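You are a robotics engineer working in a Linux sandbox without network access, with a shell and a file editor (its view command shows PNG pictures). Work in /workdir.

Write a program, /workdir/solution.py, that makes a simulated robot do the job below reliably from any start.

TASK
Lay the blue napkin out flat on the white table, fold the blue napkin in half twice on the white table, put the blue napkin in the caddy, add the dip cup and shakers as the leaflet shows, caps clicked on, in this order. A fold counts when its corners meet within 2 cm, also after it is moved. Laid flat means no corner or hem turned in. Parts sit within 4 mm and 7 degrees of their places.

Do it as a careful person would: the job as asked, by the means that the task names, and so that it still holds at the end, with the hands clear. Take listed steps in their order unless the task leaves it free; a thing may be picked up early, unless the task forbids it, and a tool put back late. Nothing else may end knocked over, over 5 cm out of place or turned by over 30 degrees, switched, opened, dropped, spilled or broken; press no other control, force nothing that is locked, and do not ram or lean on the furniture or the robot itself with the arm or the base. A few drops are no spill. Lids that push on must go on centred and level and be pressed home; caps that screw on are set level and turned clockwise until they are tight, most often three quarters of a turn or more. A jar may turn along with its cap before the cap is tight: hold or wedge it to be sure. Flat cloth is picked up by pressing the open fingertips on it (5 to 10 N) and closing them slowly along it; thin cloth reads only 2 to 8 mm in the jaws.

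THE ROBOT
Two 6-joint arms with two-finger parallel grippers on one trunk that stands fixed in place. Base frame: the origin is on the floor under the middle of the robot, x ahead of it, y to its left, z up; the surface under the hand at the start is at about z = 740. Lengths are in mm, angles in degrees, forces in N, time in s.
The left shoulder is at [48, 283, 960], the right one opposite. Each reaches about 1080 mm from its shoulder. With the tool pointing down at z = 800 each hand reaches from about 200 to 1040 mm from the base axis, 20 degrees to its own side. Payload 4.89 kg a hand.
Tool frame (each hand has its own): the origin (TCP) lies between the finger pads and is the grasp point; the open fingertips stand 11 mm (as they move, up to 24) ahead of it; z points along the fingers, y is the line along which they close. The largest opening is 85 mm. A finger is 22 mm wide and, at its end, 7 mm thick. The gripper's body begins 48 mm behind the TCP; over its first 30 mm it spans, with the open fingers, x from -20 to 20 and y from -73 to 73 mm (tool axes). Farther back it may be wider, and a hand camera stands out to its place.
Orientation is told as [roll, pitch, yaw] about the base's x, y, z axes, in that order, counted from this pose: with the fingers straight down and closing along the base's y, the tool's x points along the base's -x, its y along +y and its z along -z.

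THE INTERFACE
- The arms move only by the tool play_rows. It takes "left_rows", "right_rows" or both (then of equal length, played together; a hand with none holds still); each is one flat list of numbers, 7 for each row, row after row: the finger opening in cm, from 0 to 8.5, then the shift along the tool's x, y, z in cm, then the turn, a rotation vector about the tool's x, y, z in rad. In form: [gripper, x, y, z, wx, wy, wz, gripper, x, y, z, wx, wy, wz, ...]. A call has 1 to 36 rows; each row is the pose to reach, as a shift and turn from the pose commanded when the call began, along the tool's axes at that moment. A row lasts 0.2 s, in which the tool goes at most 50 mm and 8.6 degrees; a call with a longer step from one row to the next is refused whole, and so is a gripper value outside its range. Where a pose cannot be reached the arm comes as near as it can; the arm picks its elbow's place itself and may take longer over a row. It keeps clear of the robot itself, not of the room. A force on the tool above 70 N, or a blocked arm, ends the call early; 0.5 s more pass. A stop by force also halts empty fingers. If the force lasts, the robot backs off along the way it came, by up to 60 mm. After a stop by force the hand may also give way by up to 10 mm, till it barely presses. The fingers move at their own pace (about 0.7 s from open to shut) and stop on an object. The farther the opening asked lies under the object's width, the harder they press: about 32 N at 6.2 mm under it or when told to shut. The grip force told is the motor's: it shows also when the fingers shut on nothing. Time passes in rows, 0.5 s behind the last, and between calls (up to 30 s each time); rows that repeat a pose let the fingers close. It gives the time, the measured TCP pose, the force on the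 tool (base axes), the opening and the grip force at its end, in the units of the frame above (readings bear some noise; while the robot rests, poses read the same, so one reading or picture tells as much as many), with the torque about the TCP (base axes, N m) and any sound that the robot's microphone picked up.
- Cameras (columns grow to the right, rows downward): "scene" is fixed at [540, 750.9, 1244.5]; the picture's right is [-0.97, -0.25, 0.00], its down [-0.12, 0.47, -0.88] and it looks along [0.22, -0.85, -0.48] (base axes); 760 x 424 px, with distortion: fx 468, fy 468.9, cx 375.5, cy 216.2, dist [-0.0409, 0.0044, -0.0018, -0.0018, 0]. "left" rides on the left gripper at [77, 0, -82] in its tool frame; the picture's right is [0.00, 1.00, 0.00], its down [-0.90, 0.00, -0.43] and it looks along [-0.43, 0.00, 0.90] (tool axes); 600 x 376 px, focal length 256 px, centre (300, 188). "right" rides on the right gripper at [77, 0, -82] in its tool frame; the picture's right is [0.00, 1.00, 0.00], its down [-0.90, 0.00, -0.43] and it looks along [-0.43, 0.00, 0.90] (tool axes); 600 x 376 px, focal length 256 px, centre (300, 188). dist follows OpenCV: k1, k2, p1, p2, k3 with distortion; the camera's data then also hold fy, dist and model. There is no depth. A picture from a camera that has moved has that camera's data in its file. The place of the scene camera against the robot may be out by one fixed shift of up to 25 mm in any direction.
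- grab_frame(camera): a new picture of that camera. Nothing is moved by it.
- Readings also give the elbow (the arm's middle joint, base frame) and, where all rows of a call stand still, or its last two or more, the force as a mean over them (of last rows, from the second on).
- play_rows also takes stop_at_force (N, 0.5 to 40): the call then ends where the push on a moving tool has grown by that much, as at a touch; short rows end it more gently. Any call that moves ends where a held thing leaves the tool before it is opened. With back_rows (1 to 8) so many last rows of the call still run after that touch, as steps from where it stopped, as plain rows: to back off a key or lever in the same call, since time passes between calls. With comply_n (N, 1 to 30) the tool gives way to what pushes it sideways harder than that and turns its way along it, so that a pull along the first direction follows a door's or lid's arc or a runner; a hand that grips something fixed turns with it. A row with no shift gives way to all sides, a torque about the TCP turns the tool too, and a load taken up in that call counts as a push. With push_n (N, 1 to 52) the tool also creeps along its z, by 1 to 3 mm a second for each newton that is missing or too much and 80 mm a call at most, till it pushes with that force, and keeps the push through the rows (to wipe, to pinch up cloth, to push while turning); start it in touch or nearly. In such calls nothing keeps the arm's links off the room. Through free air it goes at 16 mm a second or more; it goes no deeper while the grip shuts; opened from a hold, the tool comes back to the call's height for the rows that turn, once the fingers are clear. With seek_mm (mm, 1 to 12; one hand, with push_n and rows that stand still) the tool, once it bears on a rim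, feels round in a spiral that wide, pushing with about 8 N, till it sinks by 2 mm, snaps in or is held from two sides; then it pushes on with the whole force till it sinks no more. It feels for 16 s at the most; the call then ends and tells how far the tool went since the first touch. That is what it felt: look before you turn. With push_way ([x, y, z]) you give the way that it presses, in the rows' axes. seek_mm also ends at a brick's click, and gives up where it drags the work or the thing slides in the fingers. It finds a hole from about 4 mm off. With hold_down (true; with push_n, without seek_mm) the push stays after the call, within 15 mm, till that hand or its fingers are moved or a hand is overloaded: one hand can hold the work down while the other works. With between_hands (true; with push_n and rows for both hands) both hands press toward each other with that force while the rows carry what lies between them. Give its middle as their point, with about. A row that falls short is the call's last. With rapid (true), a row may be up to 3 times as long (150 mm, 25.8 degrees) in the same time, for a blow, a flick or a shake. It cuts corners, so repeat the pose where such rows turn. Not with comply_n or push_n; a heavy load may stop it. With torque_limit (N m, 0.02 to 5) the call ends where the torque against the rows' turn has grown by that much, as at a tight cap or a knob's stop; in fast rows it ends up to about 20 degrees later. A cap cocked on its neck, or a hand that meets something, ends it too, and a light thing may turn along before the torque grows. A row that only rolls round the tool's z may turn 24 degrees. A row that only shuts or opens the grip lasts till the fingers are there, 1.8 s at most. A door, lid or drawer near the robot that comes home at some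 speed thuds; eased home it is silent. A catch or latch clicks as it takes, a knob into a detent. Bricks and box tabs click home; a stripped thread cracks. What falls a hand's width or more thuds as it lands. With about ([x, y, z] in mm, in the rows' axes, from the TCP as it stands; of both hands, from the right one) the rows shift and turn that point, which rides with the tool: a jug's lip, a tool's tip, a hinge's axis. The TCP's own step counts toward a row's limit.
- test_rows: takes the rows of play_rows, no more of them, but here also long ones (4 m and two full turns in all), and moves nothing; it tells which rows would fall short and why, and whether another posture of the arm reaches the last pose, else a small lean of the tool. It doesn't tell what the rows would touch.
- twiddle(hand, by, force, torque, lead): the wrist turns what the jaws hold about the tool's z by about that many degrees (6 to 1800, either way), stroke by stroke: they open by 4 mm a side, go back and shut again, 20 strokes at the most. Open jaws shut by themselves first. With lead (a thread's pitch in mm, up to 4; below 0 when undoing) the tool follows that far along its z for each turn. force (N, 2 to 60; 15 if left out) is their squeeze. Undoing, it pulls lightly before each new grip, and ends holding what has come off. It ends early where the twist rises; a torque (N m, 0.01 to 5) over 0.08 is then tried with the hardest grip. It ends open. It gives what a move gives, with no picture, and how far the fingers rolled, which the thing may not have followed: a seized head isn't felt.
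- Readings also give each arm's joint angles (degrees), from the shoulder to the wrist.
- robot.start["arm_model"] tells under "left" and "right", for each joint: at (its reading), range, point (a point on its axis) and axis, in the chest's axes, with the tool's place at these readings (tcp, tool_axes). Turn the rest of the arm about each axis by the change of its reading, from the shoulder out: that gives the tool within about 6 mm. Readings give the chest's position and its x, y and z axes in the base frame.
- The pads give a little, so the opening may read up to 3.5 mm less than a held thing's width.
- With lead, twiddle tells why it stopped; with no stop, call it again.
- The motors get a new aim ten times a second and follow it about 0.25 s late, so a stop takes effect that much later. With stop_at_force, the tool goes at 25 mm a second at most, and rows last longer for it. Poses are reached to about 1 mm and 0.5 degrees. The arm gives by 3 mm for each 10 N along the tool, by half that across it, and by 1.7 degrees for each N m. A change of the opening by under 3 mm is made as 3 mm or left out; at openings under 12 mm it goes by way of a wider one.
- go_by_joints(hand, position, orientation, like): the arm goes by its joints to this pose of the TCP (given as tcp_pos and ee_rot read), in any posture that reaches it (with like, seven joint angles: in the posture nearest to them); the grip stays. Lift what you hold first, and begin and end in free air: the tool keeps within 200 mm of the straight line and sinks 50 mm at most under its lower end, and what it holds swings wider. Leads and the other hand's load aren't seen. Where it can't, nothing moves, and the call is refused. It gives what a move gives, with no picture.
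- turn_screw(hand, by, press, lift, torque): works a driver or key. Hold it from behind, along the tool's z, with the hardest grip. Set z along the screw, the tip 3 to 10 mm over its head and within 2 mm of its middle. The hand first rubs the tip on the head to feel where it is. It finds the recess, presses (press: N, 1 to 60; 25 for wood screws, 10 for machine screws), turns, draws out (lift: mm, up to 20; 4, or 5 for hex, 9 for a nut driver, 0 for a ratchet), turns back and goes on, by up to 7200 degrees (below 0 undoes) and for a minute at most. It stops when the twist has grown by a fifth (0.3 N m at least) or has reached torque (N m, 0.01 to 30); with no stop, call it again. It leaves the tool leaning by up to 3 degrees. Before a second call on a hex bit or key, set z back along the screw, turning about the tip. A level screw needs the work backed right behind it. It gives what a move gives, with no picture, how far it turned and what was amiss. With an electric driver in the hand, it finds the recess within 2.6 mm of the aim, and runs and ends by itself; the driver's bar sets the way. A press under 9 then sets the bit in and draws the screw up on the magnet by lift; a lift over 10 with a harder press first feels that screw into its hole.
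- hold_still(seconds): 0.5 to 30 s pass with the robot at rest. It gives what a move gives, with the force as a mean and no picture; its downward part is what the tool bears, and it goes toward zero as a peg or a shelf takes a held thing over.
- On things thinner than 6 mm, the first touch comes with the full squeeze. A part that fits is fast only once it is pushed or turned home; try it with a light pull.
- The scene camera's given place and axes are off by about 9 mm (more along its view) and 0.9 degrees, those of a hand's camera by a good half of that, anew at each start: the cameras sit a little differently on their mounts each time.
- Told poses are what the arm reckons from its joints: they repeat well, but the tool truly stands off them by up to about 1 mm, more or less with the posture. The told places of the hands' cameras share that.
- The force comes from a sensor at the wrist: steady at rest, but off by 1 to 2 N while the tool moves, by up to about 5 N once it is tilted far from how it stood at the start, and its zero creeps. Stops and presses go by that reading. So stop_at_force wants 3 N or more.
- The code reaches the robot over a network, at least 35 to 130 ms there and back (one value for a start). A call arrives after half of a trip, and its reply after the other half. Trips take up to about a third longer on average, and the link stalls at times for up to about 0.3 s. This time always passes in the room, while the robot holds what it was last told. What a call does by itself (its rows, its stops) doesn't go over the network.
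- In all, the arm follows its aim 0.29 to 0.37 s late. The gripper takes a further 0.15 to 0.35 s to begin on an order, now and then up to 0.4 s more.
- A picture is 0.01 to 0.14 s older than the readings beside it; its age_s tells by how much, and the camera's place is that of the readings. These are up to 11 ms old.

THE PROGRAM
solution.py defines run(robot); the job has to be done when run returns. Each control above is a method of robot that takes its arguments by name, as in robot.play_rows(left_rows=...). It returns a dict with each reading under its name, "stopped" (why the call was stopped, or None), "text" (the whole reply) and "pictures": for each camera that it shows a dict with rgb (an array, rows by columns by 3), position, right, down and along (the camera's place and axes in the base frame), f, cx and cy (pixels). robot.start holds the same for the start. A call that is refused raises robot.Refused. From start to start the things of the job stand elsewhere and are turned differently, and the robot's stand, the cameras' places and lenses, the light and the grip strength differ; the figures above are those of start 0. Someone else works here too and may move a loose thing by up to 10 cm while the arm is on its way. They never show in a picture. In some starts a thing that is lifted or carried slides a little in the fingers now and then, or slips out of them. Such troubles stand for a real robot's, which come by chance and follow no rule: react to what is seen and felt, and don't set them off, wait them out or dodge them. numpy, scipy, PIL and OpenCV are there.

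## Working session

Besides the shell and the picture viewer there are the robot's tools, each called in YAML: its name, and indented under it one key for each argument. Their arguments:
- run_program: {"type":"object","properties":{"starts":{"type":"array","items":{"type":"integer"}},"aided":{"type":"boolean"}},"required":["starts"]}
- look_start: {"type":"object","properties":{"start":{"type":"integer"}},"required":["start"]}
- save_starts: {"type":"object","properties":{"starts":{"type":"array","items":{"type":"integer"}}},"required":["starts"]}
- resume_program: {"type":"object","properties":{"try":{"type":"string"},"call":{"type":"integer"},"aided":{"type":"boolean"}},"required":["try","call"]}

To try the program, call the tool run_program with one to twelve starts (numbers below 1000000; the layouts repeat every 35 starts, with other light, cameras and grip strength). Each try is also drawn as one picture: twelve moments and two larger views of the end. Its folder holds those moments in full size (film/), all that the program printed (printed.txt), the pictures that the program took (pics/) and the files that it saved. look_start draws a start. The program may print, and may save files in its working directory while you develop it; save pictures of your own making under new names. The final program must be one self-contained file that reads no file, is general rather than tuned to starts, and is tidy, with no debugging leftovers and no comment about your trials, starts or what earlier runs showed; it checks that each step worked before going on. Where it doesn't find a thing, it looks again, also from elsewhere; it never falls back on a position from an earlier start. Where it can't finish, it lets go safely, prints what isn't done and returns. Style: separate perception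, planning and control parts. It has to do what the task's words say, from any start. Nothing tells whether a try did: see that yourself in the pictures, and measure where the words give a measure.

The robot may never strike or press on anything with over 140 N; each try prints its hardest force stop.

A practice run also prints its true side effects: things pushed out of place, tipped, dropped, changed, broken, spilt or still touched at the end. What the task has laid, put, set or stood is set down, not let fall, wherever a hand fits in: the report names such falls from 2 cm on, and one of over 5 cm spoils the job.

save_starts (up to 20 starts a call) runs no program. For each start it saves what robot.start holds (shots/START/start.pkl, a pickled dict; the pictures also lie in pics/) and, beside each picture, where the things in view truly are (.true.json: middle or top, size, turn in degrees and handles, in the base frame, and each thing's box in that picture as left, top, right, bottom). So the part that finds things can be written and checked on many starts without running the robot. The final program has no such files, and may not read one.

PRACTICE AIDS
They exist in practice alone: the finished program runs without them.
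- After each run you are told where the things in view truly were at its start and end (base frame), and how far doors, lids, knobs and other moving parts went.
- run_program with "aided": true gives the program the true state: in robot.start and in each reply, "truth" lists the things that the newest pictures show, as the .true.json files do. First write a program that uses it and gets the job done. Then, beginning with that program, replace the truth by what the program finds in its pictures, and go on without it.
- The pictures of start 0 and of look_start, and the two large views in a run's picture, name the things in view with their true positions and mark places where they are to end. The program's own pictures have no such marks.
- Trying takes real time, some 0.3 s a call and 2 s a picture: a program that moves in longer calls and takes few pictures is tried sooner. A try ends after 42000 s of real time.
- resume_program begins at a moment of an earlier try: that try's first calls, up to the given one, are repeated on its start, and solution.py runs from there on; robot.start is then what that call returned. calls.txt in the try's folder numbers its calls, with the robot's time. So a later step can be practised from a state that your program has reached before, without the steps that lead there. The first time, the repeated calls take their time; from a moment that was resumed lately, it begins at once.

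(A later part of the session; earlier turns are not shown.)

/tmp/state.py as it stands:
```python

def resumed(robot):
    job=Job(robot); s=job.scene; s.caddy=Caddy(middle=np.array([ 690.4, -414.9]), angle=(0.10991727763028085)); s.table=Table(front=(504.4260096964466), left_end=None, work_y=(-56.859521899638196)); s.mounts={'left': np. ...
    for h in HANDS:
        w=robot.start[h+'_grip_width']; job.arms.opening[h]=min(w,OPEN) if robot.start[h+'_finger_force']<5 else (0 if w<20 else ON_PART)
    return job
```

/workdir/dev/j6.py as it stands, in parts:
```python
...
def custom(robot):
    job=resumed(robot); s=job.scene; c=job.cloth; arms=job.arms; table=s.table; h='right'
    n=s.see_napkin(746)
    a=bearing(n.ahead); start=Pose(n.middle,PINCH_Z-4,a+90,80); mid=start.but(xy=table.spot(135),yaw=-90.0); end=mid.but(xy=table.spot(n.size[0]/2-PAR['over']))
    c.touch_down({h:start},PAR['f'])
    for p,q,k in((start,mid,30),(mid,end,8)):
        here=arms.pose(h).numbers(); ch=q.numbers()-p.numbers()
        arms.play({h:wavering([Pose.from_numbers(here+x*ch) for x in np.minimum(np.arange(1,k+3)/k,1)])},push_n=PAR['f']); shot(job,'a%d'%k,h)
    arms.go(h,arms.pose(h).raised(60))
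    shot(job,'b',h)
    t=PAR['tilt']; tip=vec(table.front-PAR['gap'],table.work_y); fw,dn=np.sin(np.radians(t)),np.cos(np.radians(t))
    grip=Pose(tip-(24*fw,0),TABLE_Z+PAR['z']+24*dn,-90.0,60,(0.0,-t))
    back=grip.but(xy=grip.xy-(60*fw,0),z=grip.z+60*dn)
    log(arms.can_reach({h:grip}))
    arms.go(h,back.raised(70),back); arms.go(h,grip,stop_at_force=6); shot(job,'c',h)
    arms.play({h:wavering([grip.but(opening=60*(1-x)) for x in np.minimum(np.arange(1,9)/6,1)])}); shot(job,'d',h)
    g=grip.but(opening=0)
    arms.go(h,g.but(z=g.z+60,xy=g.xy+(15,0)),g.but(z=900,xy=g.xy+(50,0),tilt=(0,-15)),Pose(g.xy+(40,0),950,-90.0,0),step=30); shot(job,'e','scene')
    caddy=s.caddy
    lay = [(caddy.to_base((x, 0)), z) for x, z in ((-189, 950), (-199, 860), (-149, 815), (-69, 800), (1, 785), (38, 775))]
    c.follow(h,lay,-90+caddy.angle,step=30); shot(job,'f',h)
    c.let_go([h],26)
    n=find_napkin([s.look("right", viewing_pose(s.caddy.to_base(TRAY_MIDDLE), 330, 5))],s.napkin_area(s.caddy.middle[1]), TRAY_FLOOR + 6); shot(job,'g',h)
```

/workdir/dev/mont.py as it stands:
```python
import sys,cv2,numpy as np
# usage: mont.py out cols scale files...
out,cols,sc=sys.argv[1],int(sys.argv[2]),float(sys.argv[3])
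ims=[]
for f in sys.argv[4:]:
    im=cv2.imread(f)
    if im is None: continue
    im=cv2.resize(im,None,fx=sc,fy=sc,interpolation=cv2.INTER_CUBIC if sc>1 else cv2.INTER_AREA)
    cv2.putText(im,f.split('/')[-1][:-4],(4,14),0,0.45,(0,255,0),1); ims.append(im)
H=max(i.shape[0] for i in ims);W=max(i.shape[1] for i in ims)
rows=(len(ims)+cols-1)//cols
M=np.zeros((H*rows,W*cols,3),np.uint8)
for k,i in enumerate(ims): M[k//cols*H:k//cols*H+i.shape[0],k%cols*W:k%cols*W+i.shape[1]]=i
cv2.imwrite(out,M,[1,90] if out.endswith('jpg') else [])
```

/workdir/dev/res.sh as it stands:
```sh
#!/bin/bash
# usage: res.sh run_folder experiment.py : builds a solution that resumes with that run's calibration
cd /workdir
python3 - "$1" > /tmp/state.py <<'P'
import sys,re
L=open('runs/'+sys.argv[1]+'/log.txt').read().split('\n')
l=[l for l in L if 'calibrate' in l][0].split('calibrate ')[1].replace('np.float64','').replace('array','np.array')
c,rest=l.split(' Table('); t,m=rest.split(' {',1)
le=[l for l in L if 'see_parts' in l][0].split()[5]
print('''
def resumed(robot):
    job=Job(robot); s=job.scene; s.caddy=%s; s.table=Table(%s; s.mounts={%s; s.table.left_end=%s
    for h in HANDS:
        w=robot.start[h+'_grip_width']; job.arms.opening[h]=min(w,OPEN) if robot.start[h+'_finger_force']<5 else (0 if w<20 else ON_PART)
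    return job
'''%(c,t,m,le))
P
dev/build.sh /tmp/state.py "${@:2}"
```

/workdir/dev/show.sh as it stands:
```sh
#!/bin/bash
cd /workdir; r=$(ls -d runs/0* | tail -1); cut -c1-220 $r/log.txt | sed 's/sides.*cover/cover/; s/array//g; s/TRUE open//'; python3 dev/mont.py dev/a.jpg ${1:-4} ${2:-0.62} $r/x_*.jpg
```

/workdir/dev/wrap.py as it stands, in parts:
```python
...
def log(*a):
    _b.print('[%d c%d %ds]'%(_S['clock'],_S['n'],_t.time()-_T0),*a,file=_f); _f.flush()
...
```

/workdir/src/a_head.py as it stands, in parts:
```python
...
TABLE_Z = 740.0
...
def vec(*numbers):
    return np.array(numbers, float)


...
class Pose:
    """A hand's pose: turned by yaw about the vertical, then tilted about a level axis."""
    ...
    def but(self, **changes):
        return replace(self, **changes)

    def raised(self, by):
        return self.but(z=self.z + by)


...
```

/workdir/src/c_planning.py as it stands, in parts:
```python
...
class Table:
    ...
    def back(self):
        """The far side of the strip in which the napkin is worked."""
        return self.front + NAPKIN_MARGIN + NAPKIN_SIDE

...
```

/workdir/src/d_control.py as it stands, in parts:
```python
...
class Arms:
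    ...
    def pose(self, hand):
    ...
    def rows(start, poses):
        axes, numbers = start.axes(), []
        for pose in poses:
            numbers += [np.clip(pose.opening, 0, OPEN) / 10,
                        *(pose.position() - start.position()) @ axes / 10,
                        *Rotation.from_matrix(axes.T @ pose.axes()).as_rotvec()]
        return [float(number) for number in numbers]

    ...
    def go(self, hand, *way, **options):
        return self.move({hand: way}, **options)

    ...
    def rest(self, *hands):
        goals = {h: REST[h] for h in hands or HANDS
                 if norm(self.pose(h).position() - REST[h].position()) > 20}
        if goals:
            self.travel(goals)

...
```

```bash
cd /workdir; cat src/b_perception.py
```

```text
# --------------------------------------------------------------------------------------
# Perception
# --------------------------------------------------------------------------------------

OPEN_FINGER = np.array([(0, 376), (0, 335), (110, 285), (162, 222), (222, 222), (222, 305),
                        (170, 376)])


class Area:
    """A level grid; its rows run along x and its columns along y."""

    def __init__(self, low, high, step=1.0):
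        self.low, self.step = vec(*low), step
        axes = [np.arange(a, b, step) for a, b in zip(low, high)]
        self.cells = np.stack(np.meshgrid(*axes, indexing="ij"), -1)

    def place(self, index):
        return self.low + np.asarray(index, float) * self.step

    def read(self, image, xy):
        index = (xy - self.low) / self.step
        return map_coordinates(image, [index[..., 0], index[..., 1]], order=1)


class View:
    """A hand camera's picture. The mount (shift, turn) corrects the camera's told pose."""

    def __init__(self, hand, picture, mount):
        self.hand = hand
        self.rgb = white_balanced(picture["rgb"].astype(np.float32))
        self.grey = self.rgb.mean(2)
        self.focal = picture["f"]
        self.centre = vec(picture["cx"], picture["cy"])
        self.told_position = vec(*picture["position"])
        self.told_axes = np.array([picture[k] for k in ("right", "down", "along")], float).T
        self.clear = np.zeros(self.grey.shape, np.float32)
        self.clear[3:-24, 3:-3] = 1
        mirrored = OPEN_FINGER * [-1, 1] + [self.grey.shape[1], 0]
        cv2.fillPoly(self.clear, [OPEN_FINGER, mirrored], 0)
        self.remount(mount)

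    def remount(self, mount):
        self.position = self.told_position + self.told_axes @ mount[:3]
        self.axes = self.told_axes @ turn(mount[3:])

    def project(self, points):
        local = (points - self.position) @ self.axes
        return self.centre + self.focal * local[..., :2] / np.maximum(local[..., 2:], 1)

    def from_above(self, area, z):
        """The picture laid on the area at height z, and how well each cell is seen (0: not)."""
        pixels = self.project(at_height(area.cells, z)).astype(np.float32)
        rgb = cv2.remap(self.rgb, pixels, None, cv2.INTER_CUBIC, borderMode=cv2.BORDER_REPLICATE)
        seen = cv2.remap(self.clear, pixels, None, cv2.INTER_NEAREST)
        height = self.position[2] - z
        distance = np.hypot(norm(area.cells - self.position[:2]), height)
        return np.maximum(rgb, 0), seen * (200 * height / distance ** 2) ** 4


def read_picture(image, pixels):
    return map_coordinates(image, [pixels[..., 1], pixels[..., 0]], order=1)


def blur(image, sigma):
    return cv2.GaussianBlur(image.astype(np.float32), (0, 0), sigma)


def disc(diameter):
    return cv2.getStructuringElement(cv2.MORPH_ELLIPSE, (diameter, diameter))


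def brightness(rgb):
    return np.log(rgb.mean(2) + 15)


def blueness(rgb):
    return (rgb[..., 2] - rgb[..., 0]) / (rgb.sum(2) + 30)


def greenness(rgb):
    return (2 * rgb[..., 1] - rgb[..., 0] - rgb[..., 2]) / (rgb.sum(2) + 30)


def white_balanced(rgb):
    """The picture with its bright, nearly colourless parts (the table) made grey."""
    pale = (abs(blueness(rgb)) < 0.08) & (rgb.mean(2) >= np.median(rgb.mean(2)))
    tint = np.median(rgb[pale], 0) if pale.sum() > 2000 else np.ones(3, np.float32)
    return rgb * (tint.mean() / tint)


def edge_field(image, area, faint):
    """The direction of the image's slope, fading out where it is under `faint` per mm."""
    slope = np.stack(np.gradient(blur(image, max(0.7, 0.6 / area.step)), area.step), -1)
    return slope / np.sqrt((slope ** 2).sum(-1, keepdims=True) + faint ** 2)


def pattern_mean(image, area, offsets, weights):
    """For each cell, the weighted mean of the image at the given offsets from it."""
    offsets = offsets / area.step
    reach = int(abs(offsets).max()) + 2
    kernel = np.zeros((2 * reach + 1, 2 * reach + 1), np.float32)
    for corner in itertools.product((0, 1), repeat=2):
        index = np.floor(offsets).astype(int) + corner
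        share = np.prod(1 - abs(offsets - index), axis=1)
        np.add.at(kernel, tuple((index + reach).T), share * weights / len(offsets))
    return cv2.filter2D(image.astype(np.float32), -1, kernel)


def contour_match(field, area, offsets, normals):
    """For each cell, how well the edges follow a contour set there (-1 to 1)."""
    return sum(pattern_mean(field[..., k], area, offsets, normals[:, k]) for k in (0, 1))


RING = heading(np.arange(0, 360, 3.0))


def ring_match(field, area, radius):
    return contour_match(field, area, RING * radius, RING)


def ring_mean(image, area, radius, weights=1.0):
    return pattern_mean(image, area, RING * radius, weights)


def caddy_contour(caddy, per_side):
    """Points along the caddy's four sides, with their outward normals."""
    along = np.linspace(-0.9, 0.9, per_side)[:, None]
    normals = heading(np.arange(4) * 90.0)
    local = np.vstack([(n + along * left_of(n)) * CADDY_HALF for n in normals])
    normals = np.repeat(heading(np.arange(4) * 90.0 + caddy.angle), per_side, 0)
    return caddy.to_base(local), normals


def find_caddy(view):
    """The caddy's rough place, as the dark rectangle of its size; None if it isn't in view."""
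    area = Area(view.position[:2] - (350, 500), view.position[:2] + (450, 500), 4.0)
    rgb, seen = view.from_above(area, CADDY_TOP - 5)
    field = edge_field(brightness(rgb), area, 0.02) * (seen > 0)[..., None]
    found, best = None, 0.55
    for angle in range(-88, 90, 4):
        score = contour_match(field, area, *caddy_contour(Caddy(vec(0, 0), angle), 60))
        if score.max() > best:
            best = score.max()
            found = Caddy(area.place(np.unravel_index(score.argmax(), score.shape)), angle)
    return found


def caddy_silhouette(view, caddy):
    xy, normals = caddy_contour(caddy, 30)
    faces_camera = ((view.position[:2] - xy) * normals).sum(1) > 0
    return at_height(xy, np.where(faces_camera, TABLE_Z, CADDY_TOP)), at_height(normals, 0.0)


def trace_caddy(view, caddy, reach):
    """Dark-to-bright edges within `reach` pixels of the caddy's expected silhouette."""
    points, normals = caddy_silhouette(view, caddy)
    pixels = view.project(points)
    along = unit(view.project(points + np.cross(normals, [0, 0, 1])) - pixels)
    across = left_of(along)
    across *= np.sign(((view.project(points + normals) - pixels) * across).sum(1))[:, None]
    steps = np.arange(-reach, reach + 0.1, 0.25)
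    line = pixels[:, None] + steps[:, None] * across[:, None]
    grey = blur(view.grey, 0.6)
    profile = np.mean([read_picture(grey, line + k * along[:, None]) for k in (-1, 0, 1)], 0)
    rise = profile[:, 4:] - profile[:, :-4]
    peak, height = rise.argmax(1), rise.max(1)
    weight = np.maximum(rise - 0.6 * height[:, None], 0)
    weight *= abs(np.arange(rise.shape[1]) - peak[:, None]) < 7
    offset = (weight * steps[2:-2]).sum(1) / (weight.sum(1) + 1e-9)
    visible = read_picture(view.clear, line).min(1) > 0.9
    good = visible & (height > 6) & (peak > 0) & (peak < rise.shape[1] - 1)
    return good, (pixels + offset[:, None] * across)[good], across[good], visible.sum()


def fit_caddy(views, caddy, mounts, calibrate=()):
    """Fit the caddy's place, and the mounts of the hands in `calibrate`, to its silhouettes.

    Returns the caddy and the mounts, or None if too little of the silhouettes agrees.
    """
    def unpack(x):
        fitted = {**mounts, **dict(zip(calibrate, x[4:].reshape(-1, 6)))}
        for view in views:
            view.remount(fitted[view.hand])
        return Caddy(x[:2], x[2]), fitted

    def misfit(x, edges):
        model, _ = unpack(x)
        gaps = [((view.project(caddy_silhouette(view, model)[0][good]) - found) * across).sum(1)
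                for view, (good, found, across, _) in zip(views, edges)]
        return np.concatenate([np.concatenate(gaps) + x[3], x[3:] * stiffness])

    stiffness = np.concatenate([[1.0]] + [[0.1] * 3 + [1.0] * 3] * len(calibrate))
    x = np.concatenate([caddy.middle, [caddy.angle, 0]] + [mounts[hand] for hand in calibrate])
    for reach in (16, 10, 5, 3, 2):
        edges = [trace_caddy(view, unpack(x)[0], reach) for view in views]
        x = least_squares(misfit, x, loss="cauchy", f_scale=reach / 6, args=(edges,)).x
    agreeing = (abs(misfit(x, edges)) < 1).sum()
    if agreeing < max(0.6 * sum(edge[3] for edge in edges), 35 * len(views)):
        return None
    return unpack(x)


def find_table_edge(views, low, high, axis):
    """Where the innermost long straight edge crosses `axis` (0: the front, 1: the left end)."""
    area = Area(low, high)
    total, weight = 0, 0
    for view in views:
        rgb, seen = view.from_above(area, TABLE_Z)
        seen = cv2.erode((seen > 0).astype(np.uint8), disc(9))
        slope = edge_field(brightness(rgb), area, 0.01)[..., axis]
        total = total + (slope * seen).sum(1 - axis)
        weight = weight + seen.sum(1 - axis)
    strength = abs(total) / np.maximum(weight, 120)
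    peaks = np.flatnonzero((strength == maximum_filter1d(strength, 9)) & (strength > 0.6))
    if len(peaks) == 0:
        return None
    return low[axis] + (peaks[0] if axis else peaks[-1])


def hole_crown(light, area):
    """How clearly each cell is the middle one of a cap's nine holes."""
    spots = blur(light, 1.8 / area.step) - blur(light, 0.7 / area.step)

    def shifted(offset):
        move = np.hstack([np.eye(2), -offset[::-1, None] / area.step])
        return cv2.warpAffine(spots, move, spots.shape[::-1])

    crown = np.array([shifted(7.8 * way) for way in heading(np.arange(48) * 7.5)])
    best = 0
    for phase in range(6):
        holes = np.sort(np.concatenate([crown[phase::6], spots[None]]), 0)
        between = np.maximum(crown[(phase + 3) % 6::6].mean(0), 0)
        best = np.maximum(best, (holes[1] - between) / (abs(holes[4:]).mean(0) + 0.012))
    return best


def part_score(view, area, kind, foot):
    """How much each cell looks like the middle of such an upright part, and how well it's seen."""
    top = foot + HEIGHT[kind]
    rgb, seen = view.from_above(area, top)
    light, green = brightness(rgb), greenness(rgb)
    darkness = ring_mean(light, area, 34) - ring_mean(light, area, 12)
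    if kind == CUP:
        edges = edge_field(green, area, 0.015)
        score = (ring_match(edges, area, 16.8) - ring_match(edges, area, 20.0)) / 1.5
    elif kind == SALT:
        edges = edge_field(light, area, 0.012)
        score = ring_match(edges, area, 11.8) - 0.7 * ring_match(edges, area, 14.5).clip(max=0)
        score *= np.clip(4 - darkness / 0.28, 0, 1) / 1.3
    elif kind == PEPPER:
        edges = edge_field(brightness(view.from_above(area, top - 12)[0]), area, 0.03)
        score = ring_match(edges, area, 19.5) * np.clip(darkness / 0.5 - 0.7, 0, 1) / 0.85
    else:
        score = hole_crown(light, area) / 0.5
    if kind != CUP:
        score *= np.clip(2 - ring_mean(green, area, 17) / 0.025, 0, 1)
    score *= np.clip(2 - abs(ring_mean(blueness(rgb), area, 8)) / 0.08, 0, 1)
    return score, seen * cv2.erode((seen > 0).astype(np.uint8), disc(2 * int(14 / area.step) + 1))


def part_map(views, area, kind, foot):
    scores, weights = zip(*(part_score(view, area, kind, foot) for view in views))
    scores = np.array([blur(cv2.dilate(score, disc(5)), 1.0) for score in scores])
    return (scores * weights).sum(0) / (np.sum(weights, 0) + 1e-4)


def find_parts(views, area, bare, kinds):
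    """The best matches for the wanted kinds, among upright parts on the area's bare cells."""
    maps = {kind: part_map(views, area, kind, TABLE_Z) * bare for kind in HEIGHT}
    wanted, parts = list(kinds), []
    while wanted:
        kind = max(maps, key=lambda k: maps[k].max())
        if maps[kind].max() < 0.66:
            break
        xy = area.place(np.unravel_index(maps[kind].argmax(), maps[kind].shape))
        if kind in wanted:
            wanted.remove(kind)
            parts.append(Part(kind, xy))
        for score in maps.values():
            score[norm(area.cells - xy) < 1.7 * PART_RADIUS] = 0
        if kind not in wanted:
            maps[kind][:] = 0
    return parts


def pinpoint(view, part, within):
    """The part's exact place in a close view, or None if it isn't near where it should be."""
    area = Area(part.xy - within - 40, part.xy + within + 40, 0.5)
    score, seen = part_score(view, area, part.kind, part.foot)
    score *= (seen > 0) & (norm(area.cells - part.xy) < within)
    if score.max() < 0.7:
        return None
    near = norm(area.cells - area.place(np.unravel_index(score.argmax(), score.shape))) < 3
    return np.average(area.cells[near], 0, np.maximum(score[near] - 0.7 * score.max(), 0))


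@dataclass
class HemMark:
    """Where the hem would lie if it were flat, the way out there, and how far it falls short."""

    place: np.ndarray
    outward: np.ndarray
    short: float


class Napkin:
    """The napkin's footprint on the table."""

    def __init__(self, area, mask, light):
        self.area, self.light = area, light
        contour = max(cv2.findContours(mask, cv2.RETR_EXTERNAL, cv2.CHAIN_APPROX_NONE)[0],
                      key=cv2.contourArea)
        self.outline = area.place(contour[:, 0, ::-1])
        if cv2.contourArea(self.outline.astype(np.float32), True) < 0:
            self.outline = self.outline[::-1]
        self.cover = cv2.contourArea(contour) / NAPKIN_SIDE ** 2
        outside = cv2.drawContours(np.ones_like(mask), [contour], 0, 0, cv2.FILLED)
        self.gap = cv2.distanceTransform(outside, cv2.DIST_L2, 3)
        middle, size, angle = cv2.minAreaRect(self.outline.astype(np.float32))
        quarter_turns = round(angle / 90)
        self.middle = vec(*middle)
        self.size = vec(*size)[::-1] if quarter_turns % 2 else vec(*size)
        self.ahead = heading(angle - 90 * quarter_turns)
        self.left = left_of(self.ahead)

    def distance(self, xy):
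        inside = np.clip(xy, self.area.cells[0, 0], self.area.cells[-1, -1])
        return self.area.read(self.gap, inside) + norm(xy - inside)

    def corners(self):
        """Near right, far right, far left, near left."""
        ways = [a * self.ahead + b * self.left for a, b in ((-1, -1), (1, -1), (1, 1), (-1, 1))]
        return np.array([self.outline[np.argmax(self.outline @ way)] for way in ways])

    def sides(self):
        corners = self.corners()
        return norm(np.roll(corners, -1, 0) - corners)

    def edge_point(self, near, outward):
        """Where the outline crosses the line through `near`, on its `outward` side."""
        offsets = self.outline - near
        crossing = offsets[(abs(offsets @ left_of(outward)) < 6) & (abs(offsets @ outward) < 60)]
        return near + outward * np.quantile(crossing @ outward, 0.7) if len(crossing) else near

    def chords(self, sideways, shares):
        """The ends of lines across the napkin, from left to right or from far to near."""
        near_right, far_right, far_left, near_left = self.corners()
        hems = (((near_left, far_left), (near_right, far_right)) if sideways
                else ((far_right, far_left), (near_right, near_left)))
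        chords = []
        for share in shares:
            start, end = (a + share * (b - a) for a, b in hems)
            outward = unit(start - end)
            chords.append((self.edge_point(start, outward), self.edge_point(end, -outward)))
        return np.array(chords)

    def middle_stripe(self, chords):
        """Where the pattern's middle stripe crosses these chords."""
        guess = max(chords, key=lambda chord: norm(chord[1] - chord[0])).mean(0)
        crossings = []
        for start, end in chords:
            along = unit(end - start)
            steps = np.arange((start - guess) @ along + 12, (end - guess) @ along - 12)
            middle = start + along * ((guess - start) @ along)
            strip = middle + steps[:, None, None] * along + np.arange(-8, 9)[:, None] * left_of(along)
            profile = self.area.read(self.light, strip).mean(1) + 10
            profile = profile / uniform_filter1d(profile, int(STRIPE_PITCH)) - 1
            crossings.append((middle, along, profile @ np.exp(2j * np.pi * steps / STRIPE_PITCH)))
        common = sum(wave for _, _, wave in crossings)
        return np.array([middle + along * STRIPE_PITCH / (2 * np.pi)
                         * (np.angle(common) + np.angle(wave / common))
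                         for middle, along, wave in crossings])

    def middle_line(self, chords):
        """The cloth's middle on these chords: it runs along one side of the middle stripe."""
        stripe = self.middle_stripe(chords)
        to_start, to_end = np.quantile(norm(chords - stripe[:, None]), 0.7, axis=0)
        aside = np.clip((to_end - to_start) / 2, -STRIPE_HALF_WIDTH, STRIPE_HALF_WIDTH)
        return stripe + aside * unit(chords[:, 1] - chords[:, 0])

    def crease_ends(self, sideways):
        """The ends of the line that halves the sideways or the other chords, with the ways out."""
        line = self.middle_line(self.chords(sideways, np.linspace(0.12, 0.88, 6)))
        along = unit(line[3:].mean(0) - line[:3].mean(0))
        half = self.size[0 if sideways else 1] / 2
        return [(self.edge_point(line.mean(0) + half * way, way), way) for way in (along, -along)]

    def hem_marks(self):
        """Marks along the far, near, left and right hem of an open napkin, and at its corners."""
        hems = []
        for sideways, shares in ((False, (0.05, 0.15, 0.38, 0.62, 0.85, 0.95)),
                                 (True, (0.15, 0.38, 0.62, 0.85))):
            chords = self.chords(sideways, shares)
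            middles = self.middle_line(chords)
            hems += [[HemMark(middle + unit(end - middle) * NAPKIN_SIDE / 2, unit(end - middle),
                              NAPKIN_SIDE / 2 - norm(end - middle))
                      for end, middle in zip(ends, middles)] for ends in chords.swapaxes(0, 1)]
        far, near, left, right = hems
        corners = []
        for end, side in ((far[0], right[-1]), (far[-1], left[-1]), (near[0], right[0]), (near[-1], left[0])):
            place = end.place + side.outward * ((side.place - end.place) @ side.outward)
            outward = unit(end.outward + side.outward)
            corners.append(HemMark(place, outward, ((place - self.outline) @ outward).min() - 3))
        return far + near + left + right + corners

    def inward(self, tip):
        return unit(self.outline[norm(self.outline - tip) < 30].mean(0) - tip)

    def sharpness(self):
        """How far each outline point stands out from its neighbours: about 11 at a corner."""
        smooth = uniform_filter1d(self.outline, 55, axis=0, mode="wrap")
        inward = left_of(unit(np.roll(smooth, -1, 0) - np.roll(smooth, 1, 0)))
        return ((smooth - self.outline) * inward).sum(1)

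    def fills_rectangle(self, length, width, slack):
        return (np.all(abs(self.size - (length, width)) < slack)
                and self.cover * NAPKIN_SIDE ** 2 > (length - slack) * (width - slack))

    def is_open(self):
        """Whether it lies spread out, if maybe with curled hems."""
        return (self.cover > 0.86 and self.sides().min() > NAPKIN_SIDE - 50
                and self.size.max() < NAPKIN_SIDE + 25)

    def follows_pattern(self, start, end):
        """How well the check pattern just inside this edge is lined up with it (-1 to 1)."""
        along = unit(end - start)
        strip = (start + np.arange(15, norm(end - start) - 15)[:, None, None] * along
                 + np.arange(8, 45)[:, None] * left_of(along))
        dx, dy = np.gradient(blur(self.area.read(self.light, strip), 1.2))
        slope = dx + 1j * dy
        return (np.cos(4 * np.angle(slope)) * abs(slope) ** 2).sum() / (abs(slope) ** 2).sum()

    def hems(self):
        """Long straight edges that run with the pattern, as (start, end), anticlockwise."""
        simple = cv2.approxPolyDP(self.outline.astype(np.float32), 2.5, True)[:, 0].astype(float)
        hems = []
        for first, count in itertools.product(range(len(simple)), range(1, len(simple) - 1)):
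            chain = simple[(first + np.arange(count + 1)) % len(simple)]
            start, end = chain[0], chain[-1]
            bow = abs((chain - start) @ left_of(unit(end - start))).max()
            if 245 < norm(end - start) < NAPKIN_SIDE + 15 and bow < 18:
                hems.append((start, end))
        return [hem for hem in hems if self.follows_pattern(*hem) > 0.45]


def find_napkin(views, area, z=TABLE_Z + 2):
    """The largest blue patch that all the views agree on, or None."""
    pictures, weights = map(np.array, zip(*(view.from_above(area, z) for view in views)))
    blue = np.array([blur(blueness(rgb), 1.0) for rgb in pictures])
    blue = np.where(weights > 0, blue, np.inf).min(0)
    blue[np.isinf(blue)] = 0
    core = cv2.morphologyEx((blue > 0.13).astype(np.uint8), cv2.MORPH_CLOSE, disc(15))
    core = cv2.morphologyEx(core, cv2.MORPH_OPEN, disc(5))
    if core.sum() < 4000:
        return None
    mask = core | (cv2.dilate(core, disc(11)) & (blue > 0.065))
    mask = cv2.morphologyEx(mask, cv2.MORPH_OPEN, disc(3))
    light = np.take_along_axis(pictures[..., 0], weights.argmax(0)[None], 0)[0]
    return Napkin(area, mask, light)
```

```bash
cd /workdir; cat /tmp/p.py; ls -d runs/0* | tail -5; cat runs/045*/log.txt | cut -c1-250; cat dev/cyc.py; cat dev/build.sh
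```

```text
PAR=dict(over=26,f=4,tilt=60,gap=6,z=4)
runs/041_start108
runs/042_start108
runs/043_start108
runs/044_start108
runs/045_start108
[371 c4 239s] napkin [659.9 -45.9] size [165. 182.] ang 0 sides [154.1 159.1 159.1 158. ] cover 0.247 TRUE open 0.26 top 765 K [[576, -136, 741], [580, -133, 742], [591, -123, 741], [587, -113, 741]] near [5, 5, 11, 11] max 25
[391 c11 297s] a30 79.6 1.4 [640.0, -56.8, 755.8] [[721, 34, 741], [717, 31, 742], [706, 22, 741], [710, 11, 741]] gap 25
[394 c13 309s] a8 79.9 1.0 [561.9, -56.0, 755.5] [[646, 34, 741], [641, 31, 742], [630, 22, 741], [634, 11, 741]] gap 26
[395 c15 314s] b 79.2 0.0 [561.4, -56.1, 812.8] [[644, 34, 741], [640, 31, 742], [629, 22, 741], [633, 11, 741]] gap 25
[395 c16 314s] True
[398 c17 318s]    note: play_rows right hand out of reach, approached as far as the arm can: row 10 (row 10: the arm would meet the robot's body; short by 31.0 mm and 0.0 degrees)
[398 c17 318s] Traceback (most recent call last):
  File "solution.py", line 1776, in run
    try: (globals().get('custom') or _run)(_R(robot))
         ~~~~~~~~~~~~~~~~~~~~~~~~~~~~~~~~~^^^^^^^^^^^
  File "solution.py", line 1807, in custom
    arms.go(h,back.raised(70),back); arms.go(h,grip,stop_at_force=6); shot(job,'c',h)
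    ~~~~~~~^^^^^^^^^^^^^^^^^^^^^^^^
  File "solution.py", line 1047, in go
    return self.move({hand: way}, **options)
           ~~~~~~~~~^^^^^^^^^^^^^^^^^^^^^^^^
  File "solution.py", line 1043, in move
    raise Setback("a hand fell short of its way")
<run_path>.Setback: a hand fell short of its way

[398 c17 318s] END TRUE open 0.27 top 757 K [[644, 34, 741], [640, 31, 742], [629, 22, 741], [633, 11, 741]] near [5, 5, 12, 12] max 25
import json,glob,sys,numpy as np
def records(prefixes):
  for f in sorted(sum((glob.glob('/workdir/runs/%s_start*/cycles.jsonl'%p) for p in prefixes),[])):
    for i,l in enumerate(open(f)):
        R=json.loads(l); R['dir']=f.rsplit('/',1)[0]; R['name']=f.split('/')[-2][1:3]+'_'+f.split('/')[-2][9:]+'.%d'%i
        if 'F1' in R:
            K0=np.array(R['flat']['K']); c=K0.mean(0); side=R['side']
            # F1: far half below. F2: the half on the right (far hand left) or left (far hand right) ... is turned to the far side and lies below
            idx=lambda bot,low:[k for k in range(4) if (K0[k,0]>c[0])==bot and ((K0[k,1]-c[1])*side<0)==low][0]
            order=[idx(False,True),idx(True,True),idx(True,False),idx(False,False)]; R['order']=order
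            K=np.array(R['F1']['K']); a=np.array(R['F1']['ahead']); l=np.array([-a[1],a[0]])
            R['f1']=[[-(K[t]-K[b])[:2]@a,side*(K[t]-K[b])[:2]@l] for t,b in((order[0],order[1]),(order[3],order[2]))]
            R['g1']=max(np.linalg.norm(K[order[0]]-K[order[1]]),np.linalg.norm(K[order[3]]-K[order[2]]))
            for st in('F2','T'):
                if st in R:
                    K=np.array(R[st]['K'])[order]; R['g'+st]=np.linalg.norm(K[:,None]-K[None],axis=-1).max(); R['q'+st]=(K[:3]-K[3])[:,:2]*(1,-side); R['z'+st]=K[:,2]-740
        yield R
if __name__=='__main__':
  f=lambda v:'(%3.0f,%3.0f)'%tuple(v)
  for R in records(sys.argv[1:]):
    s='%-8s '%R['name']+' '.join(str(v).replace(' ','') for k,v in R['V'].items())
    if 'F1' in R:
        s+=' t%d F1<%2.0f>%s%s %dx%d'%(R['tflat'],R['g1'],*map(f,R['f1']),*R['F1']['size'])
        for st in('F2','T'):
            if st in R: s+=' |%s<%2.0f>'%(st,R['g'+st])+(''.join(map(f,R['q'+st]))+' %dx%d'%tuple(R[st]['size']) if R['g'+st]<60 else '')
    print(s,R.get('err',''))
#!/bin/bash
# usage: build.sh [final | extra dev files]
cd /workdir
if [ "$1" == final ]; then cat src/[a-e]_*.py > solution.py; else cat src/[a-e]_*.py dev/wrap.py "$@" > solution.py; fi
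python3 -c "import ast;ast.parse(open('solution.py').read())"; wc -l solution.py
```

```bash
cd /workdir; sed -i 's/back=grip.but(xy=grip.xy-(60\*fw,0),z=grip.z+60\*dn)/back=grip.but(xy=grip.xy-(35*fw,0),z=grip.z+35*dn)/' dev/j6.py; echo "PAR=dict(over=26,f=4,tilt=50,gap=6,z=4)" > /tmp/p.py; dev/res.sh 038_start108 /tmp/p.py dev/j6.py
```

```text
1815 solution.py
```

resume_program:
  try: "044_start108"
  call: 179
  aided: true

```text
start 108: the program ran to its end; ended at 433 s after 30 calls; force stops 0; side effects: none; picture: runs/046_start108/film.png
truly, at the start (base frame, mm): blue napkin middle [796.0, 136.0, 757.0], its own corners [[706.0, 178.0, 741.0], [705.0, 79.0, 752.0], [851.0, 62.0, 741.0], [832.0, 231.0, 741.0]], 25% lying open; white table top [820.0, -105.0, 740.0], turned 0.0 degrees; caddy top [657.0, -415.0, 745.0], turned -90.0 degrees; salt shaker middle [846.0, 278.0, 775.0], turned 5.0 degrees; pepper shaker middle [553.0, 413.0, 775.0], turned 178.0 degrees; dip cup middle [670.0, 398.0, 762.0], turned -56.0 degrees; shaker cap middle [578.0, 220.0, 748.0], turned -108.0 degrees; shaker cap middle [607.0, 93.0, 748.0], turned 56.0 degrees
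truly, at the end (base frame, mm): blue napkin middle [667.0, -407.0, 748.0], its own corners [[591.0, -325.0, 753.0], [587.0, -347.0, 755.0], [588.0, -325.0, 755.0], [599.0, -325.0, 750.0]], 25% lying open; white table top [820.0, -105.0, 740.0], turned 0.0 degrees; caddy top [657.0, -415.0, 745.0], turned -90.0 degrees; salt shaker middle [846.0, 278.0, 775.0], turned 5.0 degrees; pepper shaker middle [553.0, 413.0, 775.0], turned 178.0 degrees; dip cup middle [670.0, 398.0, 762.0], turned -56.0 degrees; shaker cap middle [578.0, 269.0, 748.0], turned -108.0 degrees; shaker cap middle [673.0, 269.0, 748.0], turned 56.0 degrees; caddy middle [689.0, -415.0, 754.0], turned -90.0 degrees; caddy leaflet middle [964.0, -237.0, 873.0], turned -84.0 degrees
```

```bash
cd /workdir; dev/show.sh 4 0.62
```

```text
[371 c4 8s] napkin [659.9 -45.9] size [165. 182.] ang 0 cover 0.247  0.26 top 765 K [[576, -136, 741], [580, -133, 742], [591, -123, 741], [587, -113, 741]] near [5, 5, 11, 11] ma
[390 c11 69s] a30 79.6 1.3 [639.9, -56.5, 755.8] [[720, 36, 741], [716, 33, 742], [705, 23, 741], [710, 13, 741]] gap 25
[393 c13 84s] a8 79.9 1.6 [562.2, -56.6, 755.7] [[644, 35, 741], [640, 32, 742], [629, 23, 741], [633, 12, 741]] gap 25
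[394 c15 89s] b 79.2 0.0 [561.2, -56.5, 812.8] [[643, 35, 741], [639, 32, 742], [628, 23, 741], [633, 12, 741]] gap 25
[394 c16 89s] True
[399 c19 93s] c 59.9 0.0 [480.0, -57.1, 759.5] [[643, 35, 741], [639, 32, 742], [628, 23, 741], [633, 12, 741]] gap 25
[416 c21 172s] d 3.6 8.9 [480.4, -56.5, 759.5] [[640, 34, 741], [636, 31, 742], [629, 23, 741], [633, 13, 741]] gap 22
[419 c23 190s] e 3.2 8.0 [520.5, -57.8, 949.4] [[517, 12, 775], [529, 10, 782], [505, 5, 774], [521, 8, 780]] gap 26
[425 c25 228s] f 3.2 7.3 [728.6, -414.0, 774.2] [[592, -325, 755], [587, -347, 755], [589, -326, 756], [601, -325, 751]] gap 26
[432 c29 247s] napkin [ 668.4 -408.4] size [170. 171.] ang 0 cover 0.248  0.25 top 771 K [[591, -325, 753], [587, -347, 755], [588, -325, 755], [599, -325, 750]] near [4, 22, 4, 9
[432 c30 248s] g 85.1 0.0 [690.6, -413.8, 974.6] [[591, -325, 753], [587, -347, 755], [588, -325, 755], [599, -325, 750]] gap 26
[432 c30 248s] END  0.25 top 771 K [[591, -325, 753], [587, -347, 755], [588, -325, 755], [599, -325, 750]] near [4, 22, 4, 9] max 26
```

View /workdir/dev/a.jpg

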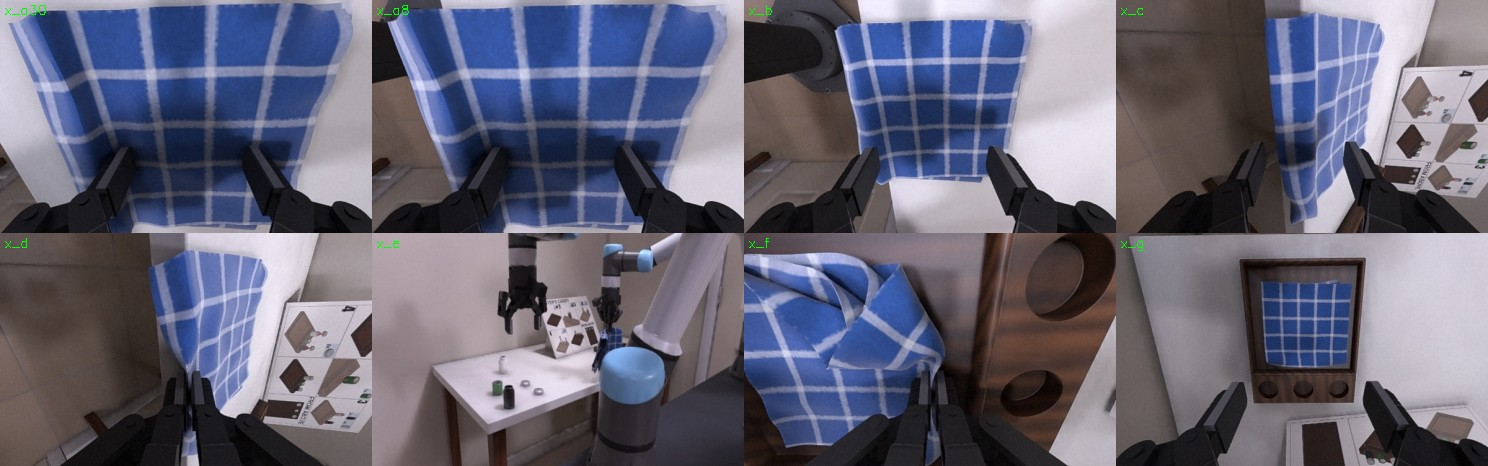

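```bash
cd /workdir; ls -d runs/0* | tail -2; ls runs/046_start108
```

```text
runs/045_start108
runs/046_start108
calls.txt
film
film.png
log.txt
nap_004.jpg
nap_029.jpg
pics
printed.txt
solution.py
x_a30.jpg
x_a8.jpg
x_b.jpg
x_c.jpg
x_d.jpg
x_e.jpg
x_f.jpg
x_g.jpg
```

```bash
cd /workdir; python3 dev/cyc.py 038 | cut -c1-230
```

```text
38_100.0 0 0 0 25 [4,14] 6 11 t344 F1<19>(-13,-14)(  4,-13) 165x345 |F2<32>(  3, 10)( 10, 12)(-18, -4) 177x177 |T<19>(-17, -8)(-16,-10)(-16, -2) 168x170 
38_100.1 0 0 0 0 [8,20] 6 11 t322 F1<15>(  7, -6)( 12, -9) 167x342 |F2<216> 
38_100.2 0 0 0 0 [4,14] 6 11 t704 F1< 7>( -0, -3)(  3, -3) 168x339 |F2<11>(  7, -2)(  2, -6)( -1, -0) 165x172 |T<79> 
38_101.0 0 0 0 25 [8,20] 6 7 t464 F1<11>( -0,  1)( 10, -5) 167x342 |F2<122> stopped in row 1 (right hand): the held thing left the tool;
38_101.1 0 25 0 25 [8,20] 6 11 t335 F1<10>(  6,  1)( -2, -7) 169x335 |F2<96> 
38_101.2 0 0 0 25 [8,20] 6 7 t244 F1<12>(  4,  4)(  0, -7) 168x338 |F2<101> 
38_102.0 0 25 0 0 [8,20] 6 7 t161 F1< 6>(  4, -0)(  1, -6) 171x340 |F2<13>(  5, -3)(  4, -6)( -6,  2) 166x170 |T< 6>( -1,  1)(  1,  3)( -3,  5) 169x169 
38_102.1 0 25 0 0 [0,16] 6 7 t193 F1<15>( -4,-12)( 10,-11) 166x346 |F2<41>( 13, 12)( 28,-12)(-13, -9) 173x177 |T<265> 
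38_102.2 0 25 0 0 [8,20] 6 11 t250 F1<12>(  6,  9)(  0,  3) 168x341 |F2<83> |T<208> 
38_104.0 0 25 0 25 [4,14] 6 11 t531 F1< 9>( -4,  4)(  3,  3) 167x338 |F2<107> |T<200> 
38_104.1 0 25 0 0 [8,20] 6 7 t236 F1< 3>(  0, -2)(  3,  1) 167x338 |F2<20>( 19,  2)(  9,  0)(  3, -3) 165x168 |T<22>(-16,-14)( -8, -5)( -7, -7) 168x172 
38_104.2 0 0 0 25 [4,14] 6 11 t361 F1<11>(  7,  8)(  5,  6) 166x339 |F2<98> |T<169> 
38_108.0 0 25 0 25 [8,20] 6 7 t145 F1<10>(  3, -0)(  2,-10) 168x340 |F2<92> |T<218> 
38_108.1 0 25 0 25 [4,14] 6 11 t683 F1<18>(  0,  4)(-10,-11) 170x335 |F2<28>( -8, 14)(-24,  3)(-24,  5) 169x170 |T<25>(-13,  9)(-15, 15)(-16, 13) 169x169 
38_108.2 0 0 0 0 [8,20] 6 7 t247 F1<18>( -3,  8)( 17, -4) 170x337 |F2<109> 
38_112.0 0 0 0 0 [8,20] 6 7 t188 F1< 9>(  5,  2)( -0, -9) 167x344 |F2<101> |T<201> 
38_112.1 0 25 0 0 [0,16] 6 7 t292 F1<24>(-20,  1)( 17,  8) 167x336 |F2<239> 
38_112.2 0 0 0 0 [8,20] 6 7 t525 F1<19>(  2, -2)( -0,-16) 166x341 |F2<84> |T<179> 
38_115.0 0 25 0 25 [4,14] 6 11 t225 F1<13>(  4, -4)(  7,-11) 169x338 |F2<109> 
38_115.1 0 0 0 25 [0,16] 6 7 t199 F1<10>(  5, -0)( -0, -9) 167x339 |F2<10>(  5,  1)( -1, -3)( -5,  3) 166x167 |T<218> 
38_115.2 0 25 0 0 [0,16] 6 11 t283 F1<10>(  2,  5)(  2, -1) 168x336 |F2<106> |T<284> 
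38_116.0 0 0 0 25 [0,16] 6 11 t348 F1< 9>( -4, -1)(  4, -4) 166x338 |F2<100> 
38_116.1 0 0 0 0 [0,16] 6 7 t261 F1< 8>(  3, -1)( -4, -6) 165x336 |F2<14>(  8,  4)( -4, -1)( -5,  8) 167x168 |T<14>( -2,  4)( -5,  8)( -6,  9) 169x168 
38_116.2 0 25 0 25 [8,20] 6 7 10 tries were not enough for the napkin folded in the caddy
38_117.0 0 25 0 25 [4,14] 6 11 t272 F1< 5>(  5,  3)( -2,  1) 169x335 |F2<11>(  6, -1)( -1, -9)( -2,  1) 166x168 |T<18>( -6, -5)( -5, -5)( -7, -1) 169x169 
38_117.1 0 25 0 25 [8,20] 6 11 the napkin lies out of the hands' reach
38_117.2 0 25 0 25 [8,20] 6 11 the napkin lies out of the hands' reach
38_118.0 0 25 0 25 [8,20] 6 7 t296 F1<17>( -3,-11)(  7,-16) 168x344 |F2<82> |T<230> 
38_118.1 0 25 0 0 [0,16] 6 7 t194 F1<15>(  1,  9)(  3, -6) 170x336 |F2<17>( 12,  5)( -4,  1)( -4, -0) 164x167 |T<31>(-20,-12)(-26,-16)(-25,-17) 173x174 
38_118.2 0 0 0 0 [8,20] 6 11 t523 F1< 9>(  3,  7)(  0,  5) 169x338 |F2<18>( 16,  2)(  2, -2)(  3, -1) 163x167 |T<26>( -9,-22)(-12,-16)( -9,-13) 174x179 
38_120.0 0 25 0 0 [0,16] 6 7 t461 F1<14>( -3,  2)(  2, -4) 168x335 |F2<12>( 11, -1)(  6, -1)(  0,  1) 166x165 |T< 7>(  2, -5)(  1,  0)( -1, -1) 169x167 
38_120.1 0 25 0 0 [4,14] 6 7 t344 F1< 5>(  2, -2)(  3, -4) 168x336 |F2<93> |T<161> 
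38_120.2 0 25 0 25 [0,16] 6 11 t376 F1<15>(  2, -4)( -5,-14) 168x335 |F2<142> 
38_121.0 0 0 0 0 [8,20] 6 7 t252 F1<16>(  4, -6)(  7,-11) 168x342 |F2<123> |T<182> 
38_121.1 0 25 0 0 [4,14] 6 7 t364 F1< 7>( -4,  5)( -2,  1) 168x338 |F2<79> 
38_121.2 0 25 0 25 [0,16] 6 7 t385 F1<16>( 16, -2)(  2, -3) 166x338 |F2<63> |T<173> 
```

```bash
cd /workdir; ls runs/046_start108/pics | tail -12; python3 - <<'E'
import cv2,glob,numpy as np
f=sorted(glob.glob('runs/046_start108/pics/*right.png'))
g=cv2.imread(f[-1]); h=cv2.imread(f[-3])
a=cv2.resize(g[40:260,190:410],(660,660),interpolation=cv2.INTER_CUBIC)
b=cv2.resize(h,(1053,660),interpolation=cv2.INTER_CUBIC)
cv2.imwrite('dev/a.jpg',np.hstack([a,b]))
E
```

```text
239_right.json
239_right.png
242_right.json
242_right.png
244_scene.json
244_scene.png
246_right.json
246_right.png
250_right.json
250_right.png
251_right.json
251_right.png
```

View /workdir/dev/a.jpg

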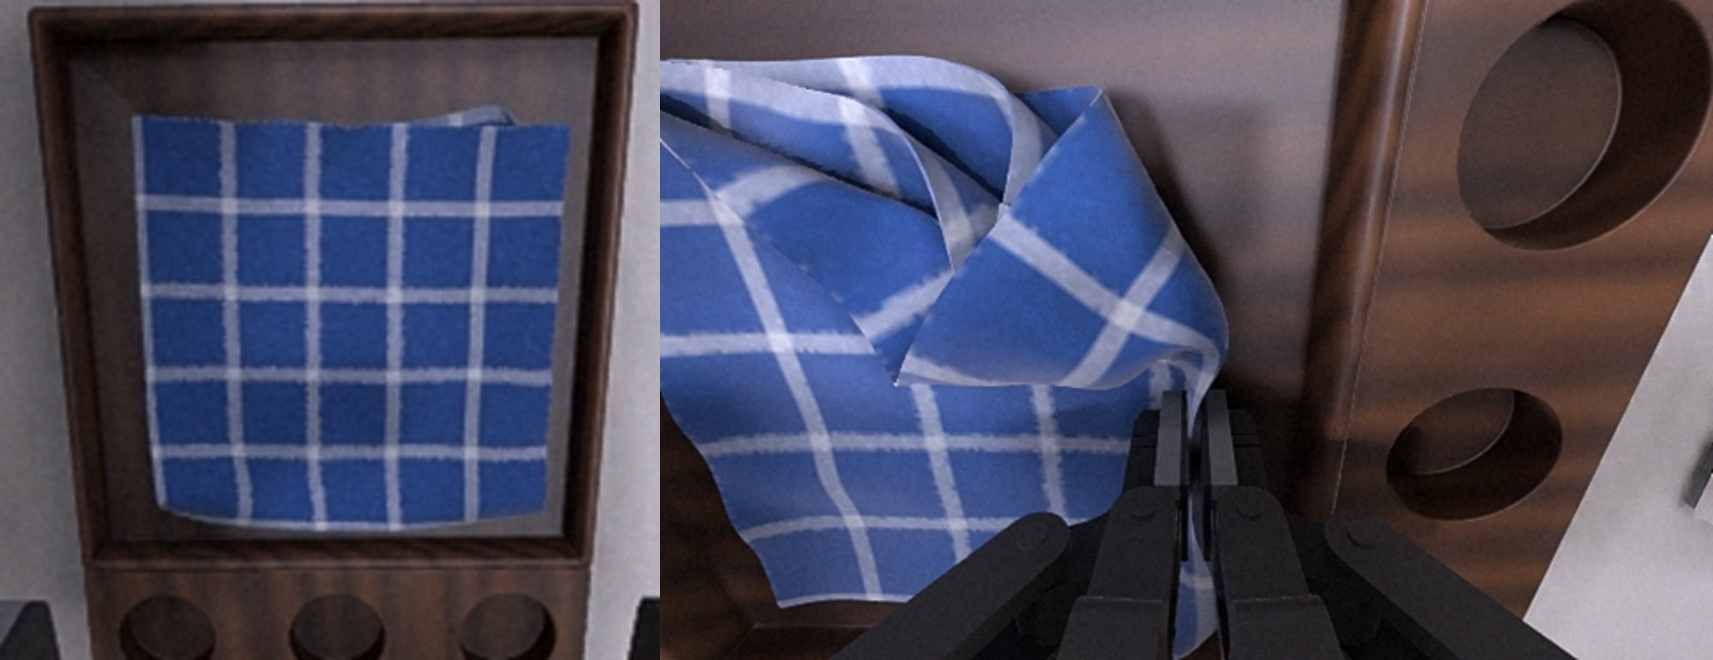

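```bash
cd /workdir; cat > dev/j7.py <<'E'
def custom(robot):
    job=resumed(robot); s=job.scene; arms=job.arms; table=s.table; h='right'
    arms.rest('left')
    for y in (-200,-140,-100,-60,-20,20,60,100):
        arms.go(h,Pose(vec(560,y),830,-90.0,60))
        out=[]
        for t in (40,45,50,55):
            fw,dn=np.sin(np.radians(t)),np.cos(np.radians(t)); tip=vec(table.front-6,y)
            grip=Pose(tip-(24*fw,0),TABLE_Z+4+24*dn,-90.0,60,(0.0,-t)); back=grip.but(xy=grip.xy-(35*fw,0),z=grip.z+35*dn)
            r=robot.test_rows(right_rows=arms.rows(arms.pose(h),[back.raised(70),back,grip]))['text']
            out.append((t,'ok' if 'every row is in reach' in r else 'NO'))
        log(y,out)
E
dev/res.sh 038_start108 dev/j7.py
```

```text
1798 solution.py
```

resume_program:
  try: "044_start108"
  call: 179
  aided: true

```text
start 108: the program ran to its end; ended at 378 s after 40 calls; force stops 0; side effects: none; picture: runs/047_start108/film.png
truly, at the start (base frame, mm): blue napkin middle [796.0, 136.0, 757.0], its own corners [[706.0, 178.0, 741.0], [705.0, 79.0, 752.0], [851.0, 62.0, 741.0], [832.0, 231.0, 741.0]], 25% lying open; white table top [820.0, -105.0, 740.0], turned 0.0 degrees; caddy top [657.0, -415.0, 745.0], turned -90.0 degrees; salt shaker middle [846.0, 278.0, 775.0], turned 5.0 degrees; pepper shaker middle [553.0, 413.0, 775.0], turned 178.0 degrees; dip cup middle [670.0, 398.0, 762.0], turned -56.0 degrees; shaker cap middle [578.0, 220.0, 748.0], turned -108.0 degrees; shaker cap middle [607.0, 93.0, 748.0], turned 56.0 degrees
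truly, at the end (base frame, mm): blue napkin middle [663.0, -51.0, 744.0], its own corners [[576.0, -136.0, 741.0], [580.0, -133.0, 742.0], [591.0, -123.0, 741.0], [587.0, -113.0, 741.0]], 26% lying open; white table top [820.0, -105.0, 740.0], turned 0.0 degrees; salt shaker middle [846.0, 278.0, 775.0], turned 5.0 degrees; pepper shaker middle [553.0, 413.0, 775.0], turned 178.0 degrees; dip cup middle [670.0, 398.0, 762.0], turned -56.0 degrees; shaker cap middle [578.0, 269.0, 748.0], turned -108.0 degrees; shaker cap middle [673.0, 269.0, 748.0], turned 56.0 degrees
```

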